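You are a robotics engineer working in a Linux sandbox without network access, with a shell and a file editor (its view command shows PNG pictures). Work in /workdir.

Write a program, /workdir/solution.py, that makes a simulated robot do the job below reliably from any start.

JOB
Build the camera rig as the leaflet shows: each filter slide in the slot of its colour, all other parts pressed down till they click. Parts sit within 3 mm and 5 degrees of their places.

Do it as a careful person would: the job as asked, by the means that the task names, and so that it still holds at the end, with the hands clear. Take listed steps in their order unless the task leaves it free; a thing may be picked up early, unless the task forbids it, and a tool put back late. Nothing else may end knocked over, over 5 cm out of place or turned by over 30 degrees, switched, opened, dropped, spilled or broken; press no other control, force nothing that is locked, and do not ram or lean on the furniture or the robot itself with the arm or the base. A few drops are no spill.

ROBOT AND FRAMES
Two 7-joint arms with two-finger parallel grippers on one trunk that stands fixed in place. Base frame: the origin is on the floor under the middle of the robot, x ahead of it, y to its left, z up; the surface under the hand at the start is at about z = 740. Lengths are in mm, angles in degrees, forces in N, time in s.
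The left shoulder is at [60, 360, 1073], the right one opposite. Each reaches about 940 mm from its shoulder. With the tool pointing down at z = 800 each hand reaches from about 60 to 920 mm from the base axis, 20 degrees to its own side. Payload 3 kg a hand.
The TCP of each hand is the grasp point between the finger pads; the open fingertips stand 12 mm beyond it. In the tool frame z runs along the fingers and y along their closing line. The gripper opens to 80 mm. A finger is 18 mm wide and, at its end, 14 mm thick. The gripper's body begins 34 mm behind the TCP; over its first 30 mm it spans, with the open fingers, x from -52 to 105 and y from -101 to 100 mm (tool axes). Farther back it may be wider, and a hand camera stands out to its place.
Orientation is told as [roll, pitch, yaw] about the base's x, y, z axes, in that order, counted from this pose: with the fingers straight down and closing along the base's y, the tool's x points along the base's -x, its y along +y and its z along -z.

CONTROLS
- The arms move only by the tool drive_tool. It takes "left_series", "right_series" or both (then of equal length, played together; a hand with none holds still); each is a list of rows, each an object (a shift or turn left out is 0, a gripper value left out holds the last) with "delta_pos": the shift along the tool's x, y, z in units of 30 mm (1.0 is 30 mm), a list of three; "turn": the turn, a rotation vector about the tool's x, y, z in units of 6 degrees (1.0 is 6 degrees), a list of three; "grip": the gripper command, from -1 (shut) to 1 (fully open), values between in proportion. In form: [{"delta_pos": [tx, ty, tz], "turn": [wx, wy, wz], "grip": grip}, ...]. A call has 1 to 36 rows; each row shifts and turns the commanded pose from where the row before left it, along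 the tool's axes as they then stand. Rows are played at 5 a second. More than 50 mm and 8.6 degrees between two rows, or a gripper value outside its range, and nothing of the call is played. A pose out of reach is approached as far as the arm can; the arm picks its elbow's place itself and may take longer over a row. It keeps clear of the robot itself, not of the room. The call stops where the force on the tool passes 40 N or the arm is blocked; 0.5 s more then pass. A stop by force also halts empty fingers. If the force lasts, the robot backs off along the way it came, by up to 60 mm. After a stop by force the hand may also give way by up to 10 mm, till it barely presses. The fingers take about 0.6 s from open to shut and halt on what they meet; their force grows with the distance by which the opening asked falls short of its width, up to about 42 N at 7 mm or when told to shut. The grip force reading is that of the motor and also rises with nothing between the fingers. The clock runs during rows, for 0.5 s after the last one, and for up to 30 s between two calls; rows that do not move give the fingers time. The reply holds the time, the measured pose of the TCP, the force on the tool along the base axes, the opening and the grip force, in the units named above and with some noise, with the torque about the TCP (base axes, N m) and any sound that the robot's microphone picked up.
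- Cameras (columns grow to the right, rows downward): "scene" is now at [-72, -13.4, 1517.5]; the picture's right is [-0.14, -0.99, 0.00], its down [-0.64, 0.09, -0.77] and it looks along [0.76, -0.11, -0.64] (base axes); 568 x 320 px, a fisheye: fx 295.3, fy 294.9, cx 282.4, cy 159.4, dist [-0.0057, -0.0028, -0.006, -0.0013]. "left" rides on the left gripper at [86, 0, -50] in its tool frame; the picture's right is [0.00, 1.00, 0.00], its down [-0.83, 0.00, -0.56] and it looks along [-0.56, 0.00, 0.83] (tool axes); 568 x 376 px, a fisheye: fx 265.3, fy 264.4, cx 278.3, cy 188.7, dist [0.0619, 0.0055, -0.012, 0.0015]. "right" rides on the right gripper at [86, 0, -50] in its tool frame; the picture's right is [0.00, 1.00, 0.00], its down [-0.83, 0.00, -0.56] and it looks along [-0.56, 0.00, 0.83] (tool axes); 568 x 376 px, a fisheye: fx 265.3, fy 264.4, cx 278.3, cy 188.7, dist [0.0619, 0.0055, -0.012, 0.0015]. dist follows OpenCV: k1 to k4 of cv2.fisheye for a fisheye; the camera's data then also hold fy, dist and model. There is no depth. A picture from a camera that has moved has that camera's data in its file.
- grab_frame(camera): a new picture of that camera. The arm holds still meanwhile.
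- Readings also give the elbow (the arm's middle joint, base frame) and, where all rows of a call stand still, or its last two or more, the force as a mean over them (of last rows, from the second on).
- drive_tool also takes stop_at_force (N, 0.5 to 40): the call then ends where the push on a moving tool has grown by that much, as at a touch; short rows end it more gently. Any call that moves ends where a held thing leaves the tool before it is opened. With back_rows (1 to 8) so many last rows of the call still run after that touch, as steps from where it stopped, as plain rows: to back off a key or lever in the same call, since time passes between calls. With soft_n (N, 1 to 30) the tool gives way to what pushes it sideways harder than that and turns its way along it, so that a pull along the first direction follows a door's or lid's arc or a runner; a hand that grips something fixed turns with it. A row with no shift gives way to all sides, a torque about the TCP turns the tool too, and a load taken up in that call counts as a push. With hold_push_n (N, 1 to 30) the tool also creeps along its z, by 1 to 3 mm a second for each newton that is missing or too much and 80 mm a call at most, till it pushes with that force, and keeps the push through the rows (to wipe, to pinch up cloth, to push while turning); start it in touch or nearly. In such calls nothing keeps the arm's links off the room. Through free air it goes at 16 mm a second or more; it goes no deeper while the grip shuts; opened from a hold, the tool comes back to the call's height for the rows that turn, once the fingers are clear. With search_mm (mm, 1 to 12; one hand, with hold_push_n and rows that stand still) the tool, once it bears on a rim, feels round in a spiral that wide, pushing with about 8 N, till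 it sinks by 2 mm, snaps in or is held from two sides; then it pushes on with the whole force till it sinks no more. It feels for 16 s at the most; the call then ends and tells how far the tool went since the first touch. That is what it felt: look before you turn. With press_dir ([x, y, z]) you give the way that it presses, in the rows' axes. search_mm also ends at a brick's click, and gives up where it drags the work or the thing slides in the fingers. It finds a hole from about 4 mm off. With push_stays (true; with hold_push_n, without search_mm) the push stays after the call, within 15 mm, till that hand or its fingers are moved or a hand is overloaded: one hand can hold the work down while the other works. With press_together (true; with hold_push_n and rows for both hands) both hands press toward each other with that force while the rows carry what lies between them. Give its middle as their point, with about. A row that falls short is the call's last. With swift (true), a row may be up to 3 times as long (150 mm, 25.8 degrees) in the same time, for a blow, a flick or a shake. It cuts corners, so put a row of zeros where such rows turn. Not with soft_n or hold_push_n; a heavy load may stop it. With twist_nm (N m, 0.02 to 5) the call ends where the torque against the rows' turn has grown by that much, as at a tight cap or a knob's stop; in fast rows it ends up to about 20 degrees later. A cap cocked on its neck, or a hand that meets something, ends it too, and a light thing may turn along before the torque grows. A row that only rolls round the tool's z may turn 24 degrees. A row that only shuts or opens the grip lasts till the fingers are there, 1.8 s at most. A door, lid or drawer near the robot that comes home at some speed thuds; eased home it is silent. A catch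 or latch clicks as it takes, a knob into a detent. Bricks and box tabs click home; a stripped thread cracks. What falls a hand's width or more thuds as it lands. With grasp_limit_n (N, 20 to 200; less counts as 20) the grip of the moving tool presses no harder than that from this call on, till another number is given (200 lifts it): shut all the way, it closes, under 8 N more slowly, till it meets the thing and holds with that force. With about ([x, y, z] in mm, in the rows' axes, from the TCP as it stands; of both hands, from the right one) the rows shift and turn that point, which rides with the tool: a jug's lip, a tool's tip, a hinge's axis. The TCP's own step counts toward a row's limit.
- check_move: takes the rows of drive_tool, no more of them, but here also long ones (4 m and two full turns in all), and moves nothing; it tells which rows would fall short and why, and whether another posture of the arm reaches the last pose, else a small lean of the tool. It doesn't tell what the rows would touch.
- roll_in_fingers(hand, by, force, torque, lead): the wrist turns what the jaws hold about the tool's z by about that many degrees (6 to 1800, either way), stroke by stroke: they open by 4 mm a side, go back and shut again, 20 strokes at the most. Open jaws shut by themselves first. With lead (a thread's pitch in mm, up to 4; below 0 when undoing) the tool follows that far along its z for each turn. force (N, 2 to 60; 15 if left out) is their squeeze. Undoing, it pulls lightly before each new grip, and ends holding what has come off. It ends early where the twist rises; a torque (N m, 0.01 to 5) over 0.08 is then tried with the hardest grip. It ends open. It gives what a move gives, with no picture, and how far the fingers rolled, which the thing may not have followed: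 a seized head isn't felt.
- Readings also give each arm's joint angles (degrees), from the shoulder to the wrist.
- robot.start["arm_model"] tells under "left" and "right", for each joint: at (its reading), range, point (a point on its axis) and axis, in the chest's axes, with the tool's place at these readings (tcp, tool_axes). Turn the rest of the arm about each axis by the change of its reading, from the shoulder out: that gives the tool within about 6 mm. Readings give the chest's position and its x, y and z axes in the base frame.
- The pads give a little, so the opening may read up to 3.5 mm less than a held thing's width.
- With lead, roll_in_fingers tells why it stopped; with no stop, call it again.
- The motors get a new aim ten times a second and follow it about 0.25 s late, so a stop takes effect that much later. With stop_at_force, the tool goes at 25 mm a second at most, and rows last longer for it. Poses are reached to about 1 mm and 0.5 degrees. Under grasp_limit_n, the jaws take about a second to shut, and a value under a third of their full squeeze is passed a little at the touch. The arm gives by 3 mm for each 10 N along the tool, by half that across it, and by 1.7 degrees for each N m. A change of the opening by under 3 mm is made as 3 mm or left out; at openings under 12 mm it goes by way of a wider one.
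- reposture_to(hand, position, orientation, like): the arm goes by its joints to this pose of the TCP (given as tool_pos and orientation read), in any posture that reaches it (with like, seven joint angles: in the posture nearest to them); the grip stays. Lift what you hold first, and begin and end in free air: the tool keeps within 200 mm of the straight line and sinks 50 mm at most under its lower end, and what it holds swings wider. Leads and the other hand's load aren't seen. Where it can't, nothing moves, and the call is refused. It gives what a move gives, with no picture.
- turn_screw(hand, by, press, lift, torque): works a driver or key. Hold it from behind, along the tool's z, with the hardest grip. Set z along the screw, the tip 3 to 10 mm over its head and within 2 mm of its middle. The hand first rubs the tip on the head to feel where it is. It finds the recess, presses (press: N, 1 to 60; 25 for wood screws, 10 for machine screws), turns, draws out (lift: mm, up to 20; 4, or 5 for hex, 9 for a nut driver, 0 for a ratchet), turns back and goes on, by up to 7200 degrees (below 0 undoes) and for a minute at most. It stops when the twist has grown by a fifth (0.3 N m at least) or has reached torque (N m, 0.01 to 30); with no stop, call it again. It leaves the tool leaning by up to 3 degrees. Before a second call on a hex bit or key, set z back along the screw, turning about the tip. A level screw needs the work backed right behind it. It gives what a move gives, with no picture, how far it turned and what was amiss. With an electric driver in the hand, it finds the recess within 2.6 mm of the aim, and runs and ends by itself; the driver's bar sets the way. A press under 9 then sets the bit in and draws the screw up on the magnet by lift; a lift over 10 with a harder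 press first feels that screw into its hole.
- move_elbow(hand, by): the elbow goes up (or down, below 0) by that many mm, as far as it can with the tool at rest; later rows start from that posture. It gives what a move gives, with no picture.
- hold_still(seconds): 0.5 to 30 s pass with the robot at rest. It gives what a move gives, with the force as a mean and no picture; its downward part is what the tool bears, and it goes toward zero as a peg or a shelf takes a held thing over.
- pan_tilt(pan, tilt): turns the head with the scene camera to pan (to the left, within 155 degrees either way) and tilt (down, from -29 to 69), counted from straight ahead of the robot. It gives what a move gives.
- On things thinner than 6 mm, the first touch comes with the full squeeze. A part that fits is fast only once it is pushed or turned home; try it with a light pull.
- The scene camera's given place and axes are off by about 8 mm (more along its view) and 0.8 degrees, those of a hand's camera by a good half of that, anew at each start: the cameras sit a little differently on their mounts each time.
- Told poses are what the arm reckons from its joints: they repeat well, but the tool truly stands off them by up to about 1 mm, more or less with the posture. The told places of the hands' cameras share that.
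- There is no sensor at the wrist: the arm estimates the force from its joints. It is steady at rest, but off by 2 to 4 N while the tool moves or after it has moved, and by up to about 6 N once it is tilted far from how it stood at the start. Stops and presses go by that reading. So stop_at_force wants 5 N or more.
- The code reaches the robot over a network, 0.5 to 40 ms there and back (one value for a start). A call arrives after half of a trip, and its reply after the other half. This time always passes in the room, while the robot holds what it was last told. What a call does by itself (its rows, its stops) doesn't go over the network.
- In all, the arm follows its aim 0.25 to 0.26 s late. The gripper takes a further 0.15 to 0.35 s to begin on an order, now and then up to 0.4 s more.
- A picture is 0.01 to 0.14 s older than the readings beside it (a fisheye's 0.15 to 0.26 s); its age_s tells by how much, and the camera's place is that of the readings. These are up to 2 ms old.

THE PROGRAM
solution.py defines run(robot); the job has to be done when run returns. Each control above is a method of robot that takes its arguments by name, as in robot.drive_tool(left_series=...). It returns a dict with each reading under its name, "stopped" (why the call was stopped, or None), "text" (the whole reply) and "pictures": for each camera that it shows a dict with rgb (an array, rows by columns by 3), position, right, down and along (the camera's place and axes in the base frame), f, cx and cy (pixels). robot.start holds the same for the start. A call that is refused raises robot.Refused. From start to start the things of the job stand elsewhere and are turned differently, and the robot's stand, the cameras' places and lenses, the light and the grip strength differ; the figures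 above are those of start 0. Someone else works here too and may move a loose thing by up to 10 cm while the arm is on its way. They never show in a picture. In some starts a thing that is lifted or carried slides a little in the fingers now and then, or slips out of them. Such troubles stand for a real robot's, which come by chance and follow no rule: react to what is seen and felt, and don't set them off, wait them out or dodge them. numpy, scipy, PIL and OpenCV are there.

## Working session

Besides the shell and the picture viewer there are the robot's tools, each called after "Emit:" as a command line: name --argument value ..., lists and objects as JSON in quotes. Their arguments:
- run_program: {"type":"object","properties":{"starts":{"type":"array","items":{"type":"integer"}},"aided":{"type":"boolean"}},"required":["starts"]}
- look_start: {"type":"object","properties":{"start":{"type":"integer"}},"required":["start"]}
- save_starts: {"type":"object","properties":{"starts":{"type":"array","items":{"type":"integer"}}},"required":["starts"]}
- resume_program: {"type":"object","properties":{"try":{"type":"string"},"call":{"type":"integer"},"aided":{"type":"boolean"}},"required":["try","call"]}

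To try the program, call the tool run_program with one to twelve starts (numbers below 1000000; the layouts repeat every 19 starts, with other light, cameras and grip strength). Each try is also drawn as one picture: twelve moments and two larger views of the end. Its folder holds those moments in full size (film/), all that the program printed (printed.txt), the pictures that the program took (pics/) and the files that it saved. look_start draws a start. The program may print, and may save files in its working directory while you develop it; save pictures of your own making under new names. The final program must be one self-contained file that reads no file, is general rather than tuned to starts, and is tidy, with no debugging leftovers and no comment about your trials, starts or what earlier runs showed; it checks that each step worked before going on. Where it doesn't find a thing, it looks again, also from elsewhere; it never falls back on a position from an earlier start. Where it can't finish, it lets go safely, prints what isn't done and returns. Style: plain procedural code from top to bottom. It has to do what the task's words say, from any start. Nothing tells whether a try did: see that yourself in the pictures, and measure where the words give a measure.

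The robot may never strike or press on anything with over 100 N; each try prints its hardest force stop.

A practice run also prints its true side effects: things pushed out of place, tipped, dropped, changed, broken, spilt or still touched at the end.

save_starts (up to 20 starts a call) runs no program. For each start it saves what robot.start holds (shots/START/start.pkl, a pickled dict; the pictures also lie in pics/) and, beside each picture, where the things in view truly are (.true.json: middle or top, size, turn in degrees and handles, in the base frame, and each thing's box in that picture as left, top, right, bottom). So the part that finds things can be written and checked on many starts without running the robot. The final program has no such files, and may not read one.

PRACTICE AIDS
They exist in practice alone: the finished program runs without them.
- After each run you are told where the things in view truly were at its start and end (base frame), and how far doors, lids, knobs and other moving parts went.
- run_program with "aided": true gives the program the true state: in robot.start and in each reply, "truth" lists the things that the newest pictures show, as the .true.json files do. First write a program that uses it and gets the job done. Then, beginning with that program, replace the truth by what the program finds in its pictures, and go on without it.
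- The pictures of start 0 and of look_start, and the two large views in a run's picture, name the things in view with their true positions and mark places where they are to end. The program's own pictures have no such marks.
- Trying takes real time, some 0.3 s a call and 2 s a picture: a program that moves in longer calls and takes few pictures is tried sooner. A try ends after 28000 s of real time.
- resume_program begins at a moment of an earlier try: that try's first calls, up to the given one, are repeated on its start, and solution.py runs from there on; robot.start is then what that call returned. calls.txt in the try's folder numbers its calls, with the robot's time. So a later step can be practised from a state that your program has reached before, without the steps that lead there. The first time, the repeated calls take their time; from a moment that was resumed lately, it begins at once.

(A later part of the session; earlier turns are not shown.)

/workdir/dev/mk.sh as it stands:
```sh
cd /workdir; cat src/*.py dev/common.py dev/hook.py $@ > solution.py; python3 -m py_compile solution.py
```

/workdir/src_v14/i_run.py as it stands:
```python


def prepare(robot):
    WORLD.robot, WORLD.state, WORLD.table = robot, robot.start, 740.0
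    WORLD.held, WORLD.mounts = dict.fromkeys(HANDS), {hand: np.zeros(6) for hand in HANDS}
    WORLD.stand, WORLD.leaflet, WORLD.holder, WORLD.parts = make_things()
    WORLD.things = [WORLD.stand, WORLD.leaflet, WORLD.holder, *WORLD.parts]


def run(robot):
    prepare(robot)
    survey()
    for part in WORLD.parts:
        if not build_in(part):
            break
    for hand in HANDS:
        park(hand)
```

```bash
cd /workdir && cat src/h_actions.py src/i_run.py
```

```text
# ---------------------------------------------------------------- handling

def holder_of(part):
    return next((hand for hand in HANDS if WORLD.held[hand] is part), None)


def place(thing, frame):
    """Notes a thing's pose and, if it is held, how it sits in the fingers."""
    thing.frame = frame
    if holder_of(thing):
        thing.grasp.tool = inverse(frame) @ tool_of(holder_of(thing))


def close_views(thing):
    """Two views of a thing from near by, taken by the nearest empty hand."""
    point = middle_of(thing)
    hand = min(HANDS, key=lambda hand: (bool(WORLD.held[hand]), np.linalg.norm(point - SHOULDERS[hand])))
    park(OTHER[hand])
    return look_around(hand, point, 170 + thing.model.size, (-45, 45))


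def locate(thing):
    """Looks closely at a resting thing and settles its pose; if it has gone, searches the table."""
    for _ in range(3):
        if thing.frame is None:
            find_missing(sweep(RANDOM.uniform(400, 480)))
        if thing.frame is not None:
            point, views = middle_of(thing), close_views(thing)
            thing.frame = None
            if find(thing, views, [point]) or find(thing, views, blots(views)):
                if np.linalg.norm(middle_of(thing) - point) < 60:
                    return
    raise Setback(f"the {thing.name} is not to be seen")


def track(thing, views, errors, pivot=None):
    """Refines a thing's pose, allowing for some multiples of the errors; tells whether it was still there."""
    fits = [(fit(thing, thing.frame, views, errors * wide, pivot), wide) for wide in (1, 3)]
    (frame, support), _ = max(fits, key=lambda entry: entry[0][1] - 0.03 * entry[1])
    if support > 0.26:
        place(thing, frame)
    return support > 0.26


def measure(hand, views):
    """Finds how the part sits in the fingers."""
    part, tool = WORLD.held[hand], tool_of(hand)
    if not any(track(part, views, leeway([1.5 * wide, 0.8, 1.5 * wide], [0.6, 2 * wide, 0.6], tool[:3, :3]), tool[:3, 3])
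               for wide in (1, 3)):
        part.grasp.exact = False
        raise Setback(f"the {part.name} cannot be made out in the fingers")


def close_in(part, hold, errors):
    """Comes along the fingers to a grasp, steering by pictures, and shuts the fingers on the part."""
    hand, grasp = hold.hand, hold.grasp
    for distance in (APPROACH, 40):
        drive(hand, backed(part.frame @ grasp.tool, distance), pause=2)
        if not track(part, [look(hand)], errors):
            drive(hand, backed(tool_of(hand), APPROACH - distance))
            raise Setback(f"the {part.name} is not where it was")
    for _ in range(2):
        drive(hand, part.frame @ grasp.tool, pace=5, stop_at_force=10)
        arrived = apart(tool_of(hand), part.frame @ grasp.tool)[0] < 3.5
        if arrived:
            set_grip(hand, 0)
            break
    if not (arrived and max(grasp.width - 5, 0.5) < width_of(hand) < grasp.width + (3 if grasp.exact else 15)):
        for one in grasps_of(part):
            one.cost += 1.5 * same_pose(part, one.tool, grasp.tool, 14, 10)
        let_go(hand, hold.opening)
        raise Setback(f"the {hand} hand missed the {part.name}")
    part.grasp = altered(grasp, tool=inverse(part.frame) @ tool_of(hand), openings=[hold.opening])
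    WORLD.held[hand], WORLD.held[OTHER[hand]] = part, None


def let_go(hand, opening):
    """Opens the fingers and draws them back."""
    WORLD.held[hand] = None
    set_grip(hand, opening)
    drive(hand, backed(tool_of(hand), 25), pace=8)
    drive(hand, backed(tool_of(hand), APPROACH - 25), pause=2)


def come_to(hold):
    park(OTHER[hold.hand])
    travel(hold.hand, hold.joints[0])
    set_grip(hold.hand, hold.opening)


def pick_up(part, hold):
    hand = hold.hand
    come_to(hold)
    close_in(part, hold, leeway([2, 2, 0.7], [0.3, 0.3, 1.5]))
    drive(hand, raised(tool_of(hand), 25), pace=6)
    drive(hand, raised(tool_of(hand), 35), pace=12, pause=2)
    measure(hand, [look(hand)])


def touch_down(hand, limit):
    """Lowers a hand in small steps till it feels a support, by the limit at most."""
    rest = shift(hand, -2 * Z)
    for _ in range(limit // 2):
        if (shift(hand, -2 * Z) - rest)[2] > 4:
            break


def put_down(part):
    """Lays a held part on the table."""
    hand = holder_of(part)
    hold = resting_place(part, hand)
    if not hold:
        raise Setback(f"there is no place to put the {part.name} down")
    park(OTHER[hand])
    travel(hand, hold.joints[2])
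    drive(hand, raised(hold.frame @ part.grasp.tool, 8), pace=8, pause=1)
    touch_down(hand, 14)
    let_go(hand, hold.opening)


def draw_near(part, hold):
    """Draws a part over the table, in a pinch or under the shut fingertips."""
    hand = hold.hand
    come_to(hold)
    if hold.opening:
        close_in(part, hold, leeway([2, 2, 0.7], [0.3, 0.3, 1.5]))
        start = tool_of(hand)
        drive(hand, pose(hold.pull / 10 + 5 * Z) @ start, pace=3)
        drive(hand, pose(hold.pull + 5 * Z) @ start, pace=5, pause=1)
        drive(hand, pose(hold.pull) @ start, pace=3)
        let_go(hand, hold.opening)
    else:
        tool = part.frame @ hold.grasp.tool
        drive(hand, raised(tool, 9), pace=8, pause=1)
        touch_down(hand, 14)
        drive(hand, pose(hold.pull) @ tool_of(hand), pace=5, hold_push_n=7, press_dir=(-Z @ tool[:3, :3]).tolist())
        drive(hand, raised(tool_of(hand), 60), pace=10)
        part.frame = pose(hold.pull) @ part.frame


def fetch(part):
    """Takes up, or draws nearer, a part from whose place no way leads to the rig."""
    picks = picks_of(part, grasps_of(part), obstacles(part))
    hauls = [] if picks and picks[0].cost < 5.5 else hauls_of(part)
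    if hauls:
        draw_near(part, hauls[0])
    elif picks:
        pick_up(part, picks[0])
    else:
        raise Setback(f"no hand gets at the {part.name}")


def hand_over(part, plan):
    """Passes a part to the other hand."""
    giver, taker, opening = plan.pick.hand, plan.setting.hand, part.grasp.openings[0]
    park(taker)
    travel(giver, plan.meeting.give)
    drive(giver, plan.meeting.frame @ part.grasp.tool, pause=2)
    measure(giver, [look(giver)])
    travel(taker, plan.meeting.take)
    set_grip(taker, plan.setting.opening)
    close_in(part, plan.setting, leeway([2, 2, 2], [1.5, 1.5, 1.5]))
    let_go(giver, opening)
    park(giver)
    measure(taker, [look(taker)])


def watch_from_side(part, setting):
    """Brings the free hand to where it sees the seat across the holding hand's line of sight."""
    hand, tool = OTHER[setting.hand], setting.frame @ part.grasp.tool
    point = carry(setting.frame, Z * (part.depth + 20))
    points = carry(raised(setting.frame, part.depth + 10), part.model.skin[::9])
    scene = others(part) + [(gripper_of(round(part.grasp.width), False), raised(tool, part.depth + 10))]

    def worth(candidate):
        eye = carry(candidate, LENS)
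        shown = render(scene, eye, unit(points - eye))[0] > np.linalg.norm(points - eye, axis=1)
        return shown.mean() * (0.5 + min(abs(unit(point - eye) @ tool[:3, 1]), 0.6)) / np.linalg.norm(point - eye)

    tools = [aimed(point, distance, bearing, dip)
             for distance in (240, 300) for dip in (28, 42) for bearing in range(0, 360, 15)]
    return look_from(hand, sorted(tools, key=worth, reverse=True), arm_of(setting.hand, setting.joints))


def compare(part, views):
    """Measures the part and the rig in the same views; gives the seat that the part is nearest to."""
    stand, mounts = WORLD.stand, dict(WORLD.mounts)
    if not track(stand, views, leeway([1, 1, 0.5], [0.1, 0.1, 0.4])):
        WORLD.stand_moved = True
        raise Setback("the stand is not where it was")
    if holder_of(part):
        measure(holder_of(part), views)
    elif not track(part, views, leeway([1.5] * 3, [1] * 3)):
        raise Setback(f"the {part.name} is not on the rig")
    calibrate([stand, part], views, [leeway([0.7] * 3, [0.1] * 3)] * 2
              + [leeway([1, 1, 0.3], [0.1, 0.1, 0.4]), leeway([1.5] * 3, [1] * 3)], [(6, 2), (4, 1.3), (4, 1)])
    WORLD.mounts = mounts
    place(part, part.frame)
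    return min(seats_of(part), key=lambda seat: apart(seat, part.frame)[1])


def press(hand, part, home):
    """Lowers a part into its socket in small steps and pushes it home; tells whether it went there."""
    drive(hand, raised(home, part.depth + 5), pause=1)
    rest, clicks = shift(hand, -2 * Z), WORLD.clicks
    aim, load = tool_of(hand)[:3, 3], np.zeros(3)
    for _ in range(40):
        height = tool_of(hand)[2, 3] - home[2, 3]
        enough = 12 if height > 4 else 6 if part.slide else 33
        if WORLD.clicks > clicks or WORLD.state["stopped"] or load[2] > enough or height < -4:
            break
        step = load * [1, 1, 0] / 6 * (load[2] > 3) - Z * (5 if 8 < height < part.depth - 8 else 2)
        load, aim = shift(hand, step) - rest, aim + step
    print("   height", height, load)
    if not WORLD.state["stopped"]:
        shift(hand, tool_of(hand)[:3, 3] - aim)
    return abs(height) < 4 and (part.slide or WORLD.clicks > clicks or (shift(hand, 4 * Z) - rest)[2] < -9)


def set_in(part, setting):
    """Takes a held part to the rig and presses it into its socket, trying round the aim if it meets the rim."""
    hand, seat = setting.hand, setting.frame
    park(OTHER[hand])
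    travel(hand, setting.joints[2])
    drive(hand, raised(seat @ part.grasp.tool, lift_of(part)), pause=2)
    hands = HANDS if watch_from_side(part, setting) else [hand]
    try:
        seat = compare(part, [look(one) for one in hands])
        for x, y in ((0, 0), (0, 0), (1.3, 0), (-1.3, 0), (0, 1.3), (0, -1.3), (1.5, 1.5), (-1.5, -1.5), (1.5, -1.5), (-1.5, 1.5)):
            drive(hand, raised(seat @ part.grasp.tool, part.depth + 9), pace=8, pause=2)
            seat = compare(part, [look(one) for one in hands])
            if press(hand, part, seat @ pose([x, y, 0]) @ part.grasp.tool):
                break
        else:
            raise Setback(f"the {part.name} did not go home")
    except Setback:
        drive(hand, raised(tool_of(hand), seat[2, 3] + lift_of(part) + part.grasp.tool[2, 3] - tool_of(hand)[2, 3]), pace=8)
        raise
    let_go(hand, part.grasp.openings[0])
    if not (sits(part, [look(one) for one in hands]) or sits(part, close_views(part))):
        raise Setback(f"the {part.name} does not sit right")
    WORLD.stand.model = model_of(WORLD.stand.model.solids + placed(part.model.solids, part.seat), 4)
    part.built, part.frame = True, None


def sits(part, views):
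    """Whether these views show a part at its place on the rig."""
    try:
        distance, angle = apart(compare(part, views), part.frame, part.model.middle)
    except Setback:
        return False
    print("off", part.name, np.array([distance, angle]), inverse(WORLD.stand.frame) @ part.frame[:, 3])
    WORLD.stand_moved = False
    return distance < 3 and angle < 5


# ---------------------------------------------------------------- the job

def advance(part):
    """Takes the next step that brings a part nearer to its seat."""
    if WORLD.stand_moved:
        locate(WORLD.stand)
        WORLD.stand_moved = False
    hand = holder_of(part)
    if hand:
        held = Record(hand=hand, grasp=part.grasp, opening=part.grasp.openings[0], cost=0)
        plan = part.grasp.exact and route(part, [held])
        if not plan:
            put_down(part)
        elif plan.meeting:
            hand_over(part, plan)
        else:
            set_in(part, plan.setting)
    else:
        locate(part)
        plan = route(part, picks_in_turn(part))
        if plan:
            pick_up(part, plan.pick)
        else:
            fetch(part)


def bring_near(part):
    """Takes the next step that brings a part to where a hand gets at it when its turn comes."""
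    if holder_of(part):
        put_down(part)
    else:
        locate(part)
        fetch(part)
    if not holder_of(part):
        locate(part)


def at_hand(part):
    return not holder_of(part) and part.frame is not None and bool(picks_in_turn(part))


def persist(step, part, done, tries):
    """Repeats a step till the part's state is as wanted; tells whether it came to that."""
    for _ in range(tries):
        if done(part):
            return True
        try:
            step(part)
        except Setback as setback:
            print(f"{setback}; trying again")
    return done(part)


def free_hands():
    for part in filter(None, list(WORLD.held.values())):
        persist(put_down, part, lambda part: not holder_of(part), 3)


def prepare(robot):
    WORLD.robot, WORLD.state, WORLD.table, WORLD.clicks, WORLD.stand_moved = robot, robot.start, 740.0, 0, False
    WORLD.held, WORLD.mounts = dict.fromkeys(HANDS), {hand: np.zeros(6) for hand in HANDS}
    WORLD.stand, WORLD.leaflet, WORLD.holder, WORLD.parts = make_things()
    WORLD.things = [WORLD.stand, WORLD.leaflet, WORLD.holder, *WORLD.parts]


def run(robot):
    prepare(robot)
    survey()
    for part in WORLD.parts:
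        persist(bring_near, part, at_hand, 6)
        free_hands()
    for part in WORLD.parts:
        if not persist(advance, part, lambda part: part.built, 20):
            break
    free_hands()
    for hand in HANDS:
        park(hand)
    left = [part.name for part in WORLD.parts if not part.built]
    print("Not built in: " + ", ".join(left) if left else "The rig is built.")
```

```bash
cd /workdir && cat dev/hook.py dev/common.py dev/ed.py dev/lay.py dev/load.py; ls runs
```

```text
# ---- development hooks
import pickle, time, sys, traceback
np.set_printoptions(precision=1,suppress=True,linewidth=200)
WASHELD=set(); IMS=[]; TRUTH={}; NCALL=[0]; VIEWS=[]
def _note(r):
    for t in r.get('truth') or []:
        o=TRUTH.get(t['name']); TRUTH[t['name']]=t
        mine=[NAMES[p.name] for p in WORLD.held.values() if p]
        if o and 'yaw' in t and t['name'] not in mine and t['name'] not in WASHELD and (np.linalg.norm(np.subtract(o['centre'],t['centre']))>2.5 or abs(o['yaw']-t['yaw'])%358>2):
            print('   #%d MOVED'%NCALL[0],t['name'],o['centre'],o['yaw'],o['tilt'],'->',t['centre'],t['yaw'],t['tilt'])
        if t['name'] not in mine: WASHELD.discard(t['name'])
_call=call
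def call(method,**a):
    NCALL[0]+=1
    WASHELD.update(NAMES[p.name] for p in WORLD.held.values() if p)
    try: r=_call(method,**a); s=WORLD.state
    except WORLD.robot.Refused as e:
        print('   #%d REFUSED'%NCALL[0],e,a['hand'],joints_of(a['hand']),'->',np.array(a['like']),'other',joints_of(OTHER[a['hand']])); raise
    except Setback:
        print('   #%d t%.0f LOST in %s'%(NCALL[0],WORLD.state['clock'],method),[tool_of(h)[:3,3] for h in HANDS],[l for l in WORLD.state['text'].split('\n') if 'heard' in l]); raise
    if method=='reposture_to' and np.abs(joints_of(a['hand'])-a['like']).max()>8: print('   #%d POSTURE'%NCALL[0],joints_of(a['hand']),np.array(a['like']))
    opts={k:v for k,v in a.items() if not k.endswith('series') and k not in('position','orientation','like','hand','press_dir')}
    hand=a.get('hand') or ('left' if 'left_series' in a else 'right')
    rows=a.get(hand+'_series',[{}])
    snd=[l for l in s['text'].split('\n') if not l.startswith(('left_','right_','clock','chest','head','truth')) and 'joints allow' not in l]
    if opts or r or 'grip' in rows[0] or 'heard' in s['text'] or (len(rows)==3 and rows[1:]==[{},{}] and 'turn' not in rows[0]):
        print('   #%d t%.0f %s %s %s %s pos %s F %s T %s w %.1f g %.0f | %s'%(NCALL[0],s['clock'],hand,method,opts,'grip' if 'grip' in rows[0] else '',np.array(s[hand+'_tool_pos']),np.array(s[hand+'_contact_force']),np.array(s[hand+'_torque'])*100,s[hand+'_grip_width'],s[hand+'_grasp_force'],' '.join(snd).split('; the commanded')[0][:260]))
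    return r
def look(hand):
    NCALL[0]+=1
    r=WORLD.robot.grab_frame(camera=hand); _note(r)
    v=view_of(r['pictures'][hand],hand); v.n=NCALL[0]
    return v
def _err(t,f=None):
    f=t.frame if f is None else f
    if f is None or NAMES[t.name] not in TRUTH: return ''
    tr=TRUTH[NAMES[t.name]]
    return 'err %s tilt %s'%(carry(f,t.model.middle if t.name!='stand' else np.array([0,0,24.5]))-tr['centre'],tr['tilt'])
_fit=fit; LAST=[]
def fit(*a,**k):
    LAST.append(_fit(*a,**k)); return LAST[-1]
def _snap(view,things,text):
    im=overlay(view,things,1).copy(); cv2.putText(im,'%d %s'%(view.n,text),(5,368),0,0.6,(255,255,0),2)
    IMS[:]=[i for i in IMS if i[0]!=view.n]+[(view.n,im)]
_track=track
def track(thing,views,errors,pivot=None):
    f0=thing.frame; LAST.clear(); r=_track(thing,views,errors,pivot); f=thing.frame
    print('   #%d track %s %s %s d %s %s %s'%(views[-1].n,''.join(v.hand[0] for v in views),thing.name,'/'.join('%.2f'%s for _,s in LAST),carry(f,thing.model.middle)-carry(f0,thing.model.middle),turn_of(f[:3,:3]@f0[:3,:3].T),_err(thing,f)))
    for v in views: _snap(v,[thing],thing.name)
    return r
_calibrate=calibrate
def calibrate(things,views,*a):
    m=dict(WORLD.mounts); _calibrate(things,views,*a)
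    print('   calib',*[t.name+' '+_err(t) for t in things],*[WORLD.mounts[h]-m[h] for h in HANDS])
    if len(things)>1:
        for v in views: _snap(v,things,'both')
_find=find
def find(thing,views,places):
    r=_find(thing,views,places); print('   #%d find %s %s %d places %s %s'%(NCALL[0],thing.name,r,len(places),middle_of(thing) if r else '',_err(thing) if r else '')); return r
_route=route
def route(part,picks):
    r=_route(part,picks)
    d=lambda h:'%s %s o%d c%.1f'%(h.hand,h.grasp.tool[:3,3].round(),h.opening,h.cost)
    print('   route',part.name,len(picks),*(['cost %.1f'%r.cost,d(r.pick),'->',d(r.setting),'tilt %.0f'%np.degrees(np.arccos(-r.setting.grasp.tool[2,2].clip(-1,1)))] if r else ['NONE'])); return r
def _named(f):
    def g(part,*a):
        print('   #%d t%.0f >> %s %s'%(NCALL[0],WORLD.state['clock'],f.__name__,part.name)); return f(part,*a)
    return g
for _n in 'pick_up put_down draw_near fetch hand_over set_in locate'.split(): globals()[_n]=_named(globals()[_n])
_run=run
import builtins
_LOG=open('log.txt','w')
def print(*a,**k):
    builtins.print(*a,file=_LOG,flush=True)
    if not str(a[0]).startswith('   '): builtins.print(*a)
def run(robot):
    try: _run(robot)
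    except BaseException: print(traceback.format_exc()[-900:])
    print('clock',WORLD.state['clock'],'calls',NCALL[0],'cpu',time.process_time())
    for k in range(0,len(IMS),12): sheet([i for _,i in IMS[k:k+12]],3,'sheet%d.jpg'%(k//12))
NAMES={'stand':'camera table stand','camera':'box camera','battery':'block battery','matte box':'matte box','blue slide':'blue filter slide','orange slide':'orange filter slide','handle':'carrying handle','monitor':'field monitor','holder':'slotted holder','leaflet':'leaflet'}
def overlay(v,things,s=2):
    im=(255*np.clip(v.smooth*0.85,0,1)**0.7*(0.6+0.4*v.valid[...,None])).astype(np.uint8)
    im=cv2.resize(im,None,fx=s,fy=s,interpolation=cv2.INTER_CUBIC)
    for t in things:
        if t.frame is None: continue
        e=visible_edges(t.model,t.frame,v,others(t))
        if not len(e.pixels): continue
        _,q=nearest_peak(*edge_peaks(v,e,4),np.zeros(len(e.pixels)),1)
        for p,g in zip(e.pixels,q): cv2.circle(im,tuple(np.round(((p+.5)*s-.5)*16).astype(int)),10,(0,255,0) if g>0.4 else (255,0,0),-1,cv2.LINE_AA,4)
    return im[::-1,::-1]
def sheet(ims,cols,fn):
    ims=list(ims)
    while len(ims)%cols: ims.append(ims[0]*0)
    cv2.imwrite(fn,np.vstack([np.hstack(ims[i:i+cols]) for i in range(0,len(ims),cols)])[:,:,::-1])
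def true_frame(t,T):
    tr=T[NAMES[t.name]]; n=t.name
    R={'camera':turn(X*90),'battery':turn(Y*90),'matte box':turn(-Y*90) if tr['tilt']>45 else np.eye(3),'handle':turn(-Y*5)@turn(X*90),'monitor':turn(X*94)}.get(n,np.eye(3))
    if n=='leaflet': return pose([*tr['centre'][:2],740],turn(Z*tr['yaw']))
    return pose(tr['centre'],turn(Z*tr['yaw'])@R)@pose(-t.model.middle)
def sub(f,a,b,n=1):
    f='/workdir/src/'+f; s=open(f).read(); assert a in s,(f,a); open(f,'w').write(s.replace(a,b) if n==0 else s.replace(a,b,n))
def between(f,a,b,new):
    f='/workdir/src/'+f; s=open(f).read(); i=s.index(a); j=s.index(b,i+1) if b else len(s); open(f,'w').write(s[:i]+new+s[j:])
exec(open('/workdir/dev/load.py').read()); exec(open('/workdir/dev/common.py').read())
def layout(s):
    T={}
    for c in ['scene','left','right']:
        for t in json.load(open(f'shots/{s}/pics/000_{c}.true.json'))['things']: T[t['name']]=t
    for f in glob.glob(f'runs/00[89]_start{s}/log.pkl'): T.update({t['name']:t for l in pickle.load(open(f,'rb')) for t in l[3]})
    prepare(Record(start=pickle.load(open(f'shots/{s}/start.pkl','rb'))))
    WORLD.outline=np.array([[-1,0,300],[1,0,-1000],[0,1,-520],[0,-1,-700.]])
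    for t in WORLD.things: t.frame=true_frame(t,T) if NAMES[t.name] in T else None
    WORLD.leaflet.model=model_of(easel_solids(),8)
    return T
import sys,pickle,time,glob,json,os; sys.path.insert(0,'/workdir/dev')
_src=''.join(open(f).read() for f in sorted(glob.glob('/workdir/src/*.py')))
open('/tmp/joined.py','w').write(_src)
exec(compile(_src,'/tmp/joined.py','exec'))
np.set_printoptions(precision=2,suppress=True,linewidth=200)
002_start1
003_start3
004_start3
005_start3
006_start3
007_start3
008_start0
008_start1
009_start10
009_start11
009_start12
009_start13
009_start2
009_start3
009_start4
009_start5
009_start6
009_start7
009_start8
009_start9
010_start1
011_start1
012_start1
013_start1
014_start1
014_start2
015_start13
015_start9
016_start9
```

```bash
cd /workdir && sh dev/mk.sh && wc -l solution.py
```

```text
1755 solution.py
```

Emit:
run_program --starts '[19,21,22,23,24,25,27,28,29,31,32,33]' --aided true

```text
start 19: the program ran to its end; ended at 523 s after 363 calls; force stops 0; side effects: none; picture: runs/017_start19/film.png
truly, at the start (base frame, mm): camera table stand middle [554.0, 2.0, 764.0], turned 3.0 degrees; orange filter slide middle [615.0, -493.0, 794.0], turned -83.0 degrees; blue filter slide middle [610.0, -445.0, 794.0], turned -83.0 degrees; box camera middle [470.0, 250.0, 768.0], turned 168.0 degrees; block battery middle [689.0, 312.0, 758.0], turned -146.0 degrees; matte box middle [828.0, -399.0, 767.0], turned 79.0 degrees; carrying handle middle [781.0, -116.0, 756.0], turned 106.0 degrees; field monitor middle [679.0, -268.0, 751.0], turned 161.0 degrees; slotted holder middle [613.0, -469.0, 750.0], turned -83.0 degrees
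truly, at the end (base frame, mm): camera table stand middle [554.0, 2.0, 764.0], turned 3.0 degrees; orange filter slide middle [615.0, -493.0, 794.0], turned -83.0 degrees; blue filter slide middle [610.0, -445.0, 794.0], turned -83.0 degrees; box camera middle [525.0, 196.0, 768.0], turned -1.0 degrees; block battery middle [689.0, 312.0, 758.0], turned -146.0 degrees; matte box middle [828.0, -399.0, 767.0], turned 79.0 degrees; carrying handle middle [781.0, -116.0, 756.0], turned 106.0 degrees; field monitor middle [679.0, -268.0, 751.0], turned 161.0 degrees; slotted holder middle [613.0, -469.0, 750.0], turned -83.0 degrees
the camera is not where it was; trying again
the camera is not where it was; trying again
the camera is not where it was; trying again
the camera is not where it was; trying again
the camera is not where it was; trying again
the camera has left the fingers; trying again
the camera is not where it was; trying again
the camera is not where it was; trying again
the camera is not where it was; trying again
the camera is not where it was; trying again
the camera is not where it was; trying again
the camera is not where it was; trying again
the camera is not where it was; trying again
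the camera is not where it was; trying again
the camera is not where it was; trying again
the camera is not where it was; trying again
the camera is not where it was; trying again
the camera is not where it was; trying again
Not built in: camera, battery, matte box, blue slide, orange slide, handle, monitor
clock 523.1 calls 363 cpu 85.825772607

start 21: the program ran to its end; ended at 3799 s after 2870 calls; force stops 0; side effects: none; picture: runs/017_start21/film.png
truly, at the start (base frame, mm): camera table stand middle [545.0, -84.0, 764.0], turned 86.0 degrees; orange filter slide middle [575.0, -430.0, 794.0], turned -83.0 degrees; blue filter slide middle [570.0, -383.0, 794.0], turned -83.0 degrees; box camera middle [468.0, 176.0, 768.0], turned 13.0 degrees; block battery middle [827.0, 175.0, 758.0], turned -25.0 degrees; matte box middle [729.0, -127.0, 767.0], turned 111.0 degrees; carrying handle middle [599.0, 190.0, 756.0], turned -85.0 degrees; field monitor middle [815.0, -447.0, 751.0], turned -10.0 degrees; slotted holder middle [572.0, -406.0, 750.0], turned -83.0 degrees
truly, at the end (base frame, mm): camera table stand middle [545.0, -84.0, 764.0], turned 86.0 degrees; orange filter slide middle [551.0, 18.0, 836.0], turned -94.0 degrees; blue filter slide middle [553.0, 37.0, 836.0], turned -93.0 degrees; box camera middle [546.0, -69.0, 821.0], turned 87.0 degrees; block battery middle [539.0, -186.0, 810.0], turned -93.0 degrees; matte box middle [553.0, 36.0, 820.0], turned 86.0 degrees; carrying handle middle [317.0, -32.0, 764.0], turned -13.0 degrees; field monitor middle [815.0, -447.0, 751.0], turned -10.0 degrees; slotted holder middle [572.0, -406.0, 750.0], turned -83.0 degrees
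the camera cannot be made out in the fingers; trying again
off camera [1.6 0.5] [-9.8 -0.4 43.3  1. ]
the battery has left the fingers; trying again
the battery did not go home; trying again
off battery [0.7 0.8] [-102.3   -0.1   34.9    1. ]
off matte box [1.3 0.1] [112.3   0.2  33.7   1. ]
off blue slide [1.7 1.9] [124.1  -0.6  48.4   1. ]
off orange slide [1.  1.1] [103.7   0.4  47.8   1. ]
the handle has left the fingers; trying again
the handle is not to be seen; trying again
the handle is not to be seen; trying again
the handle is not to be seen; trying again
the handle is not to be seen; trying again
the handle is not to be seen; trying again
the handle is not to be seen; trying again
the handle is not to be seen; trying again
the handle is not to be seen; trying again
the handle is not to be seen; trying again
the handle is not to be seen; trying again
the handle is not to be seen; trying again
the handle is not to be seen; trying again
the handle is not to be seen; trying again
the handle is not to be seen; trying again
the handle is not to be seen; trying again
the handle is not to be seen; trying again
the handle is not to be seen; trying again
the handle is not to be seen; trying again
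Not built in: handle, monitor
clock 3799.1 calls 2870 cpu 475.189350477

start 22: the program ran to its end; ended at 490 s after 369 calls; force stops 0; side effects: rig blue is still touched; picture: runs/017_start22/film.png
truly, at the start (base frame, mm): camera table stand middle [606.0, 27.0, 764.0], turned 42.0 degrees; orange filter slide middle [592.0, -422.0, 794.0], turned -59.0 degrees; blue filter slide middle [568.0, -381.0, 794.0], turned -59.0 degrees; box camera middle [523.0, 316.0, 768.0], turned 54.0 degrees; block battery middle [687.0, 386.0, 758.0], turned 48.0 degrees; matte box middle [475.0, -269.0, 767.0], turned -78.0 degrees; carrying handle middle [675.0, 233.0, 756.0], turned -154.0 degrees; field monitor middle [652.0, -178.0, 751.0], turned 5.0 degrees; slotted holder middle [580.0, -401.0, 750.0], turned -59.0 degrees
truly, at the end (base frame, mm): camera table stand middle [606.0, 27.0, 764.0], turned 42.0 degrees; orange filter slide middle [592.0, -422.0, 794.0], turned -59.0 degrees; blue filter slide middle [429.0, -468.0, 1078.0], turned -180.0 degrees; box camera middle [617.0, 37.0, 821.0], turned 41.0 degrees; block battery middle [529.0, -42.0, 811.0], turned -138.0 degrees; matte box middle [695.0, 108.0, 820.0], turned 42.0 degrees; carrying handle middle [675.0, 233.0, 756.0], turned -154.0 degrees; field monitor middle [652.0, -178.0, 751.0], turned 5.0 degrees; slotted holder middle [580.0, -401.0, 750.0], turned -59.0 degrees
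off camera [1.1 0.4] [-10.2  -0.2  43.    1. ]
off battery [2.5 1. ] [-103.6   -0.3   36.2    1. ]
off matte box [0.6 0.1] [111.9   0.1  34.4   1. ]
there is no place to put the blue slide down; trying again
there is no place to put the blue slide down; trying again
there is no place to put the blue slide down; trying again
there is no place to put the blue slide down; trying again
there is no place to put the blue slide down; trying again
there is no place to put the blue slide down; trying again
there is no place to put the blue slide down; trying again
there is no place to put the blue slide down; trying again
there is no place to put the blue slide down; trying again
there is no place to put the blue slide down; trying again
there is no place to put the blue slide down; trying again
there is no place to put the blue slide down; trying again
there is no place to put the blue slide down; trying again
there is no place to put the blue slide down; trying again
there is no place to put the blue slide down; trying again
there is no place to put the blue slide down; trying again
there is no place to put the blue slide down; trying again
there is no place to put the blue slide down; trying again
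there is no place to put the blue slide down; trying again
there is no place to put the blue slide down; trying again
there is no place to put the blue slide down; trying again
there is no place to put the blue slide down; trying again
Not built in: blue slide, orange slide, handle, monitor
clock 489.7 calls 369 cpu 87.485928595

start 23: the program ran to its end; ended at 1029 s after 754 calls; force stops 1, the hardest at 40 N; side effects: none; picture: runs/017_start23/film.png
truly, at the start (base frame, mm): camera table stand middle [616.0, -196.0, 764.0], turned -171.0 degrees; orange filter slide middle [623.0, -547.0, 794.0], turned -77.0 degrees; blue filter slide middle [612.0, -501.0, 794.0], turned -77.0 degrees; box camera middle [630.0, 153.0, 768.0], turned -155.0 degrees; block battery middle [781.0, 312.0, 758.0], turned -42.0 degrees; matte box middle [557.0, -365.0, 767.0], turned -135.0 degrees; carrying handle middle [638.0, -18.0, 756.0], turned 43.0 degrees; field monitor middle [882.0, -314.0, 751.0], turned -100.0 degrees; slotted holder middle [618.0, -524.0, 750.0], turned -77.0 degrees
truly, at the end (base frame, mm): camera table stand middle [616.0, -196.0, 764.0], turned -171.0 degrees; orange filter slide middle [514.0, -211.0, 836.0], turned 9.0 degrees; blue filter slide middle [495.0, -214.0, 836.0], turned 9.0 degrees; box camera middle [601.0, -198.0, 821.0], turned -171.0 degrees; block battery middle [716.0, -180.0, 810.0], turned -171.0 degrees; matte box middle [496.0, -214.0, 820.0], turned -171.0 degrees; carrying handle middle [635.0, -192.0, 879.0], turned -171.0 degrees; field monitor middle [608.0, -197.0, 934.0], turned -170.0 degrees; slotted holder middle [617.0, -524.0, 750.0], turned -77.0 degrees
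the camera has left the fingers; trying again
the camera cannot be made out in the fingers; trying again
the camera has left the fingers; trying again
off camera [1.1 0.3] [-9.9  0.5 43.   1. ]
off battery [0.6 0.7] [-102.6   -0.2   35.5    1. ]
off matte box [1.  0.3] [112.3   0.   34.1   1. ]
off blue slide [1.  1.1] [123.2  -0.3  46.9   1. ]
off orange slide [0.2 0.6] [103.1  -0.2  47.1   1. ]
off handle [1.2 1.1] [-14.8   0.7 114.1   1. ]
off monitor [1.8 0.4] [  8.1   1.1 158.3   1. ]
The rig is built.
clock 1028.8 calls 754 cpu 149.498738195

start 24: the program ran to its end; ended at 2260 s after 1953 calls; force stops 0; side effects: none; picture: runs/017_start24/film.png
truly, at the start (base frame, mm): camera table stand middle [545.0, -57.0, 764.0], turned 174.0 degrees; orange filter slide middle [613.0, -518.0, 794.0], turned -100.0 degrees; blue filter slide middle [621.0, -471.0, 794.0], turned -100.0 degrees; box camera middle [625.0, 269.0, 768.0], turned -162.0 degrees; block battery middle [588.0, 142.0, 758.0], turned 41.0 degrees; matte box middle [461.0, -341.0, 784.0], turned -72.0 degrees; carrying handle middle [719.0, 138.0, 756.0], turned -17.0 degrees; field monitor middle [730.0, -292.0, 751.0], turned -135.0 degrees; slotted holder middle [617.0, -494.0, 750.0], turned -100.0 degrees
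truly, at the end (base frame, mm): camera table stand middle [545.0, -56.0, 764.0], turned 174.0 degrees; orange filter slide middle [443.0, -45.0, 836.0], turned 174.0 degrees; blue filter slide middle [424.0, -44.0, 836.0], turned -6.0 degrees; box camera middle [530.0, -55.0, 821.0], turned 174.0 degrees; block battery middle [646.0, -67.0, 810.0], turned 174.0 degrees; matte box middle [425.0, -44.0, 820.0], turned 174.0 degrees; carrying handle middle [565.0, -59.0, 879.0], turned 174.0 degrees; field monitor middle [537.0, -56.0, 934.0], turned 174.0 degrees; slotted holder middle [617.0, -494.0, 750.0], turned -100.0 degrees
off camera [2.2 0.5] [-10.4   0.4  43.9   1. ]
the battery did not go home; trying again
the battery did not go home; trying again
the battery did not go home; trying again
the battery did not go home; trying again
the battery did not go home; trying again
the battery did not go home; trying again
the battery did not go home; trying again
the battery did not go home; trying again
the battery cannot be made out in the fingers; trying again
off battery [0.4 0.2] [-102.2    0.    35.4    1. ]
off matte box [0.7 0.4] [112.8  -0.4  34.7   1. ]
off blue slide [0.8 0.8] [122.5   0.5  47.6   1. ]
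off orange slide [0.9 0.4] [102.8  -0.6  47.5   1. ]
off handle [1.6 0.5] [-15.1   0.4 114.6   1. ]
off monitor [1.2 0.7] [  7.4  -0.  158.1   1. ]
The rig is built.
clock 2259.5 calls 1953 cpu 234.194725791

start 25: the program ran to its end; ended at 646 s after 497 calls; force stops 0; side effects: rig blue is still touched; picture: runs/017_start25/film.png
truly, at the start (base frame, mm): camera table stand middle [522.0, 258.0, 764.0], turned -137.0 degrees; orange filter slide middle [675.0, -360.0, 794.0], turned -66.0 degrees; blue filter slide middle [655.0, -316.0, 794.0], turned -66.0 degrees; box camera middle [740.0, 145.0, 768.0], turned 92.0 degrees; block battery middle [619.0, 511.0, 758.0], turned 101.0 degrees; matte box middle [566.0, -46.0, 767.0], turned 56.0 degrees; carrying handle middle [720.0, -45.0, 756.0], turned -139.0 degrees; field monitor middle [725.0, -191.0, 751.0], turned 92.0 degrees; slotted holder middle [665.0, -338.0, 750.0], turned -66.0 degrees; leaflet middle [914.0, 68.0, 873.0], turned -85.0 degrees
truly, at the end (base frame, mm): camera table stand middle [522.0, 258.0, 764.0], turned -137.0 degrees; orange filter slide middle [675.0, -360.0, 794.0], turned -66.0 degrees; blue filter slide middle [431.0, -468.0, 1078.0], turned -180.0 degrees; box camera middle [511.0, 248.0, 821.0], turned -138.0 degrees; block battery middle [597.0, 327.0, 810.0], turned 43.0 degrees; matte box middle [434.0, 176.0, 820.0], turned -137.0 degrees; carrying handle middle [720.0, -45.0, 756.0], turned -139.0 degrees; field monitor middle [725.0, -191.0, 751.0], turned 92.0 degrees
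the right arm finds no free way; trying again
off camera [1.2 0.7] [-9.7 -0.3 43.   1. ]
the battery did not go home; trying again
off battery [0.8 0.5] [-102.8   -0.3   35.6    1. ]
off matte box [0.6 0.3] [112.    0.2  34.5   1. ]
there is no place to put the blue slide down; trying again
there is no place to put the blue slide down; trying again
there is no place to put the blue slide down; trying again
there is no place to put the blue slide down; trying again
there is no place to put the blue slide down; trying again
there is no place to put the blue slide down; trying again
there is no place to put the blue slide down; trying again
there is no place to put the blue slide down; trying again
there is no place to put the blue slide down; trying again
there is no place to put the blue slide down; trying again
there is no place to put the blue slide down; trying again
there is no place to put the blue slide down; trying again
there is no place to put the blue slide down; trying again
there is no place to put the blue slide down; trying again
there is no place to put the blue slide down; trying again
there is no place to put the blue slide down; trying again
there is no place to put the blue slide down; trying again
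there is no place to put the blue slide down; trying again
there is no place to put the blue slide down; trying again
there is no place to put the blue slide down; trying again
there is no place to put the blue slide down; trying again
there is no place to put the blue slide down; trying again
Not built in: blue slide, orange slide, handle, monitor
clock 646.4 calls 497 cpu 105.702546009

start 27: the program ran to its end; ended at 2781 s after 2276 calls; force stops 0; side effects: none; picture: runs/017_start27/film.png
truly, at the start (base frame, mm): camera table stand middle [632.0, -9.0, 764.0], turned -91.0 degrees; orange filter slide middle [540.0, -532.0, 794.0], turned -65.0 degrees; blue filter slide middle [520.0, -488.0, 794.0], turned -65.0 degrees; box camera middle [489.0, 312.0, 768.0], turned -15.0 degrees; block battery middle [458.0, 2.0, 758.0], turned -17.0 degrees; matte box middle [569.0, -315.0, 767.0], turned 45.0 degrees; carrying handle middle [758.0, -83.0, 756.0], turned 48.0 degrees; field monitor middle [812.0, -415.0, 751.0], turned 67.0 degrees; slotted holder middle [530.0, -510.0, 750.0], turned -65.0 degrees
truly, at the end (base frame, mm): camera table stand middle [632.0, -9.0, 764.0], turned -91.0 degrees; orange filter slide middle [540.0, -532.0, 794.0], turned -65.0 degrees; blue filter slide middle [520.0, -488.0, 794.0], turned -65.0 degrees; box camera middle [631.0, -24.0, 821.0], turned -91.0 degrees; block battery middle [634.0, 93.0, 810.0], turned 89.0 degrees; matte box middle [629.0, -130.0, 820.0], turned -91.0 degrees; carrying handle middle [758.0, -83.0, 756.0], turned 48.0 degrees; field monitor middle [812.0, -415.0, 751.0], turned 67.0 degrees; slotted holder middle [530.0, -510.0, 750.0], turned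 -65.0 degrees
off camera [1.6 0.4] [-9.8  0.1 43.4  1. ]
the battery did not go home; trying again
off battery [0.4 0.8] [-102.8   -0.    35.     1. ]
off matte box [1.4 0.1] [112.1   0.3  33.6   1. ]
the blue slide is not to be seen; trying again
the blue slide is not to be seen; trying again
the blue slide is not to be seen; trying again
the blue slide is not to be seen; trying again
the blue slide is not to be seen; trying again
the blue slide is not to be seen; trying again
the blue slide is not to be seen; trying again
the blue slide is not to be seen; trying again
the blue slide is not to be seen; trying again
the blue slide is not to be seen; trying again
the blue slide is not to be seen; trying again
the blue slide is not to be seen; trying again
the blue slide is not to be seen; trying again
the blue slide is not to be seen; trying again
the blue slide is not to be seen; trying again
the blue slide is not to be seen; trying again
the blue slide is not to be seen; trying again
the blue slide is not to be seen; trying again
the blue slide is not to be seen; trying again
the blue slide is not to be seen; trying again
Not built in: blue slide, orange slide, handle, monitor
clock 2781.0 calls 2276 cpu 258.469847922

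start 28: the program ran to its end; ended at 522 s after 361 calls; force stops 0; side effects: rig blue is still touched; picture: runs/017_start28/film.png
truly, at the start (base frame, mm): camera table stand middle [624.0, -23.0, 764.0], turned 117.0 degrees; orange filter slide middle [792.0, -411.0, 794.0], turned -56.0 degrees; blue filter slide middle [766.0, -371.0, 794.0], turned -56.0 degrees; box camera middle [505.0, 235.0, 768.0], turned 88.0 degrees; block battery middle [676.0, 344.0, 758.0], turned -112.0 degrees; matte box middle [471.0, -313.0, 767.0], turned -170.0 degrees; carrying handle middle [937.0, 315.0, 756.0], turned -115.0 degrees; field monitor middle [761.0, -265.0, 751.0], turned -179.0 degrees
truly, at the end (base frame, mm): camera table stand middle [624.0, -23.0, 764.0], turned 117.0 degrees; orange filter slide middle [792.0, -411.0, 794.0], turned -56.0 degrees; blue filter slide middle [430.0, -468.0, 1079.0], turned -180.0 degrees; box camera middle [617.0, -10.0, 821.0], turned 117.0 degrees; block battery middle [670.0, -115.0, 810.0], turned 117.0 degrees; matte box middle [570.0, 84.0, 820.0], turned 117.0 degrees; carrying handle middle [844.0, 405.0, 756.0], turned -115.0 degrees; field monitor middle [761.0, -265.0, 751.0], turned -179.0 degrees
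truly, parts that move: light switch rocker turns from -7 (shut) to 7 (open) degrees: 7 at the start, 7 to 7 on the way, 7 at the end
off camera [1.6 0.6] [-10.6  -0.4  43.4   1. ]
off battery [0.4 0.5] [-102.1   -0.1   35.2    1. ]
off matte box [0.8 0.2] [111.9  -0.4  34.4   1. ]
there is no place to put the blue slide down; trying again
there is no place to put the blue slide down; trying again
there is no place to put the blue slide down; trying again
there is no place to put the blue slide down; trying again
there is no place to put the blue slide down; trying again
there is no place to put the blue slide down; trying again
there is no place to put the blue slide down; trying again
there is no place to put the blue slide down; trying again
there is no place to put the blue slide down; trying again
there is no place to put the blue slide down; trying again
there is no place to put the blue slide down; trying again
there is no place to put the blue slide down; trying again
there is no place to put the blue slide down; trying again
there is no place to put the blue slide down; trying again
there is no place to put the blue slide down; trying again
there is no place to put the blue slide down; trying again
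there is no place to put the blue slide down; trying again
there is no place to put the blue slide down; trying again
there is no place to put the blue slide down; trying again
there is no place to put the blue slide down; trying again
there is no place to put the blue slide down; trying again
there is no place to put the blue slide down; trying again
Not built in: blue slide, orange slide, handle, monitor
clock 521.7 calls 361 cpu 97.878264682

start 29: the program ran to its end; ended at 921 s after 712 calls; force stops 0; side effects: rig blue is still touched; picture: runs/017_start29/film.png
truly, at the start (base frame, mm): camera table stand middle [523.0, -61.0, 764.0], turned 159.0 degrees; orange filter slide middle [612.0, -598.0, 794.0], turned -98.0 degrees; blue filter slide middle [618.0, -550.0, 794.0], turned -98.0 degrees; box camera middle [722.0, 177.0, 768.0], turned 3.0 degrees; block battery middle [827.0, 65.0, 758.0], turned -2.0 degrees; matte box middle [397.0, -421.0, 767.0], turned -90.0 degrees; carrying handle middle [811.0, 293.0, 756.0], turned 115.0 degrees; field monitor middle [570.0, -283.0, 751.0], turned 39.0 degrees; leaflet middle [820.0, -215.0, 873.0], turned -92.0 degrees; slotted holder middle [615.0, -574.0, 750.0], turned -98.0 degrees
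truly, at the end (base frame, mm): camera table stand middle [523.0, -61.0, 764.0], turned 159.0 degrees; orange filter slide middle [611.0, -598.0, 794.0], turned -98.0 degrees; blue filter slide middle [430.0, -467.0, 1078.0], turned -180.0 degrees; box camera middle [509.0, -55.0, 821.0], turned 159.0 degrees; block battery middle [617.0, -97.0, 811.0], turned 159.0 degrees; matte box middle [410.0, -17.0, 820.0], turned 160.0 degrees; carrying handle middle [811.0, 293.0, 756.0], turned 115.0 degrees; field monitor middle [570.0, -283.0, 751.0], turned 39.0 degrees; slotted holder middle [615.0, -574.0, 750.0], turned -98.0 degrees
the battery has left the fingers; trying again
off camera [1.1 0.6] [-10.   -0.3  42.8   1. ]
the battery did not go home; trying again
the battery did not go home; trying again
off battery [1.3 0.9] [-101.2   -0.1   35.3    1. ]
off matte box [0.9 0.6] [112.2  -0.2  34.1   1. ]
there is no place to put the blue slide down; trying again
there is no place to put the blue slide down; trying again
there is no place to put the blue slide down; trying again
there is no place to put the blue slide down; trying again
there is no place to put the blue slide down; trying again
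there is no place to put the blue slide down; trying again
there is no place to put the blue slide down; trying again
there is no place to put the blue slide down; trying again
there is no place to put the blue slide down; trying again
there is no place to put the blue slide down; trying again
there is no place to put the blue slide down; trying again
there is no place to put the blue slide down; trying again
there is no place to put the blue slide down; trying again
there is no place to put the blue slide down; trying again
there is no place to put the blue slide down; trying again
there is no place to put the blue slide down; trying again
there is no place to put the blue slide down; trying again
there is no place to put the blue slide down; trying again
there is no place to put the blue slide down; trying again
there is no place to put the blue slide down; trying again
there is no place to put the blue slide down; trying again
there is no place to put the blue slide down; trying again
Not built in: blue slide, orange slide, handle, monitor
clock 921.1 calls 712 cpu 122.688230969

start 31: the program ran to its end; ended at 673 s after 521 calls; force stops 4, the hardest at 40 N; side effects: rig blue is still touched; picture: runs/017_start31/film.png
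truly, at the start (base frame, mm): camera table stand middle [529.0, -85.0, 764.0], turned -45.0 degrees; orange filter slide middle [560.0, -439.0, 794.0], turned -78.0 degrees; blue filter slide middle [550.0, -392.0, 794.0], turned -78.0 degrees; box camera middle [604.0, 155.0, 768.0], turned 91.0 degrees; block battery middle [834.0, 295.0, 758.0], turned 66.0 degrees; matte box middle [574.0, -293.0, 784.0], turned -109.0 degrees; carrying handle middle [462.0, 257.0, 756.0], turned -96.0 degrees; field monitor middle [692.0, -433.0, 751.0], turned -3.0 degrees; leaflet middle [843.0, 5.0, 873.0], turned -90.0 degrees; slotted holder middle [555.0, -415.0, 750.0], turned -78.0 degrees
truly, at the end (base frame, mm): camera table stand middle [529.0, -85.0, 764.0], turned -45.0 degrees; orange filter slide middle [560.0, -439.0, 794.0], turned -78.0 degrees; blue filter slide middle [431.0, -468.0, 1078.0], turned -180.0 degrees; box camera middle [540.0, -96.0, 821.0], turned -45.0 degrees; block battery middle [457.0, -14.0, 811.0], turned 136.0 degrees; matte box middle [615.0, -170.0, 820.0], turned -44.0 degrees; carrying handle middle [462.0, 257.0, 756.0], turned -96.0 degrees; field monitor middle [692.0, -433.0, 751.0], turned -3.0 degrees; slotted holder middle [555.0, -415.0, 750.0], turned -78.0 degrees
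off camera [0.9 0.3] [-10.4  -0.3  42.5   1. ]
the left arm was stopped on its way; trying again
the left arm was stopped on its way; trying again
the left arm was stopped on its way; trying again
the left hand missed the battery; trying again
the left hand missed the battery; trying again
the left hand missed the battery; trying again
the left hand missed the battery; trying again
the left hand missed the battery; trying again
off battery [0.9 0.6] [-101.5    0.1   35.9    1. ]
the matte box is not where it was; trying again
off matte box [1.  0.3] [112.1   0.   34.    1. ]
there is no place to put the blue slide down; trying again
there is no place to put the blue slide down; trying again
there is no place to put the blue slide down; trying again
there is no place to put the blue slide down; trying again
there is no place to put the blue slide down; trying again
there is no place to put the blue slide down; trying again
there is no place to put the blue slide down; trying again
there is no place to put the blue slide down; trying again
there is no place to put the blue slide down; trying again
there is no place to put the blue slide down; trying again
there is no place to put the blue slide down; trying again
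there is no place to put the blue slide down; trying again
there is no place to put the blue slide down; trying again
there is no place to put the blue slide down; trying again
there is no place to put the blue slide down; trying again
there is no place to put the blue slide down; trying again
there is no place to put the blue slide down; trying again
there is no place to put the blue slide down; trying again
there is no place to put the blue slide down; trying again
there is no place to put the blue slide down; trying again
there is no place to put the blue slide down; trying again
there is no place to put the blue slide down; trying again
Not built in: blue slide, orange slide, handle, monitor
clock 672.8 calls 521 cpu 108.346528409

start 32: the program ran to its end; ended at 1337 s after 948 calls; force stops 0; side effects: none; picture: runs/017_start32/film.png
truly, at the start (base frame, mm): camera table stand middle [667.0, -49.0, 764.0], turned -124.0 degrees; orange filter slide middle [638.0, -313.0, 794.0], turned -87.0 degrees; blue filter slide middle [636.0, -265.0, 794.0], turned -87.0 degrees; box camera middle [562.0, 426.0, 768.0], turned 53.0 degrees; block battery middle [685.0, 232.0, 758.0], turned 23.0 degrees; matte box middle [953.0, -269.0, 767.0], turned 12.0 degrees; carrying handle middle [839.0, 270.0, 756.0], turned -24.0 degrees; field monitor middle [869.0, -93.0, 751.0], turned -64.0 degrees; slotted holder middle [637.0, -289.0, 750.0], turned -87.0 degrees
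truly, at the end (base frame, mm): camera table stand middle [667.0, -49.0, 764.0], turned -124.0 degrees; orange filter slide middle [611.0, -135.0, 836.0], turned -123.0 degrees; blue filter slide middle [600.0, -150.0, 836.0], turned -123.0 degrees; box camera middle [659.0, -62.0, 821.0], turned -124.0 degrees; block battery middle [723.0, 36.0, 810.0], turned 57.0 degrees; matte box middle [600.0, -150.0, 820.0], turned -123.0 degrees; carrying handle middle [678.0, -33.0, 879.0], turned -123.0 degrees; field monitor middle [662.0, -56.0, 934.0], turned -124.0 degrees
the camera cannot be made out in the fingers; trying again
the camera has left the fingers; trying again
off camera [1.4 0.5] [-10.5   0.5  43.4   1. ]
the battery has left the fingers; trying again
off battery [0.4 0.4] [-102.5   -0.1   34.9    1. ]
the matte box has left the fingers; trying again
off matte box [0.6 0.4] [111.9   0.2  34.5   1. ]
the blue slide has left the fingers; trying again
the right arm finds no free way; trying again
the right arm finds no free way; trying again
the right arm finds no free way; trying again
off blue slide [0.6 0.7] [120.6   0.3  47.1   1. ]
off orange slide [0.5 0.7] [101.5   0.   47.2   1. ]
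off handle [1.3 0.7] [-15.1   0.4 114.2   1. ]
the right arm finds no free way; trying again
the right arm finds no free way; trying again
the right arm finds no free way; trying again
the right arm finds no free way; trying again
the right arm finds no free way; trying again
the right arm finds no free way; trying again
the right arm finds no free way; trying again
off monitor [0.9 0.2] [  8.1  -0.3 157.8   1. ]
The rig is built.
clock 1337.4 calls 948 cpu 249.036625419

start 33: the program ran to its end; ended at 656 s after 486 calls; force stops 0; side effects: rig blue is still touched; picture: runs/017_start33/film.png
truly, at the start (base frame, mm): camera table stand middle [594.0, 128.0, 764.0], turned -170.0 degrees; orange filter slide middle [578.0, -434.0, 794.0], turned -118.0 degrees; blue filter slide middle [600.0, -391.0, 794.0], turned -118.0 degrees; box camera middle [670.0, 464.0, 768.0], turned 74.0 degrees; block battery middle [828.0, 393.0, 758.0], turned -24.0 degrees; matte box middle [597.0, -116.0, 767.0], turned -126.0 degrees; carrying handle middle [494.0, 336.0, 756.0], turned -100.0 degrees; field monitor middle [763.0, -98.0, 751.0], turned -23.0 degrees; leaflet middle [942.0, -25.0, 873.0], turned -88.0 degrees; slotted holder middle [589.0, -413.0, 750.0], turned -118.0 degrees
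truly, at the end (base frame, mm): camera table stand middle [594.0, 128.0, 764.0], turned -170.0 degrees; orange filter slide middle [578.0, -434.0, 794.0], turned -118.0 degrees; blue filter slide middle [430.0, -468.0, 1078.0], turned -180.0 degrees; box camera middle [579.0, 125.0, 821.0], turned -170.0 degrees; block battery middle [694.0, 145.0, 810.0], turned -170.0 degrees; matte box middle [475.0, 108.0, 820.0], turned -170.0 degrees; carrying handle middle [494.0, 336.0, 756.0], turned -100.0 degrees; field monitor middle [763.0, -98.0, 751.0], turned -23.0 degrees; slotted holder middle [589.0, -413.0, 750.0], turned -118.0 degrees
off camera [1.5 0.2] [-9.9 -0.4 43.5  1. ]
off battery [0.8 0.7] [-102.9   -0.4   34.5    1. ]
off matte box [1.2 0.6] [112.7   0.5  33.8   1. ]
there is no place to put the blue slide down; trying again
there is no place to put the blue slide down; trying again
there is no place to put the blue slide down; trying again
there is no place to put the blue slide down; trying again
there is no place to put the blue slide down; trying again
there is no place to put the blue slide down; trying again
there is no place to put the blue slide down; trying again
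there is no place to put the blue slide down; trying again
there is no place to put the blue slide down; trying again
there is no place to put the blue slide down; trying again
there is no place to put the blue slide down; trying again
there is no place to put the blue slide down; trying again
there is no place to put the blue slide down; trying again
there is no place to put the blue slide down; trying again
there is no place to put the blue slide down; trying again
there is no place to put the blue slide down; trying again
there is no place to put the blue slide down; trying again
there is no place to put the blue slide down; trying again
there is no place to put the blue slide down; trying again
there is no place to put the blue slide down; trying again
there is no place to put the blue slide down; trying again
there is no place to put the blue slide down; trying again
Not built in: blue slide, orange slide, handle, monitor
clock 656.4 calls 486 cpu 103.518174679
```

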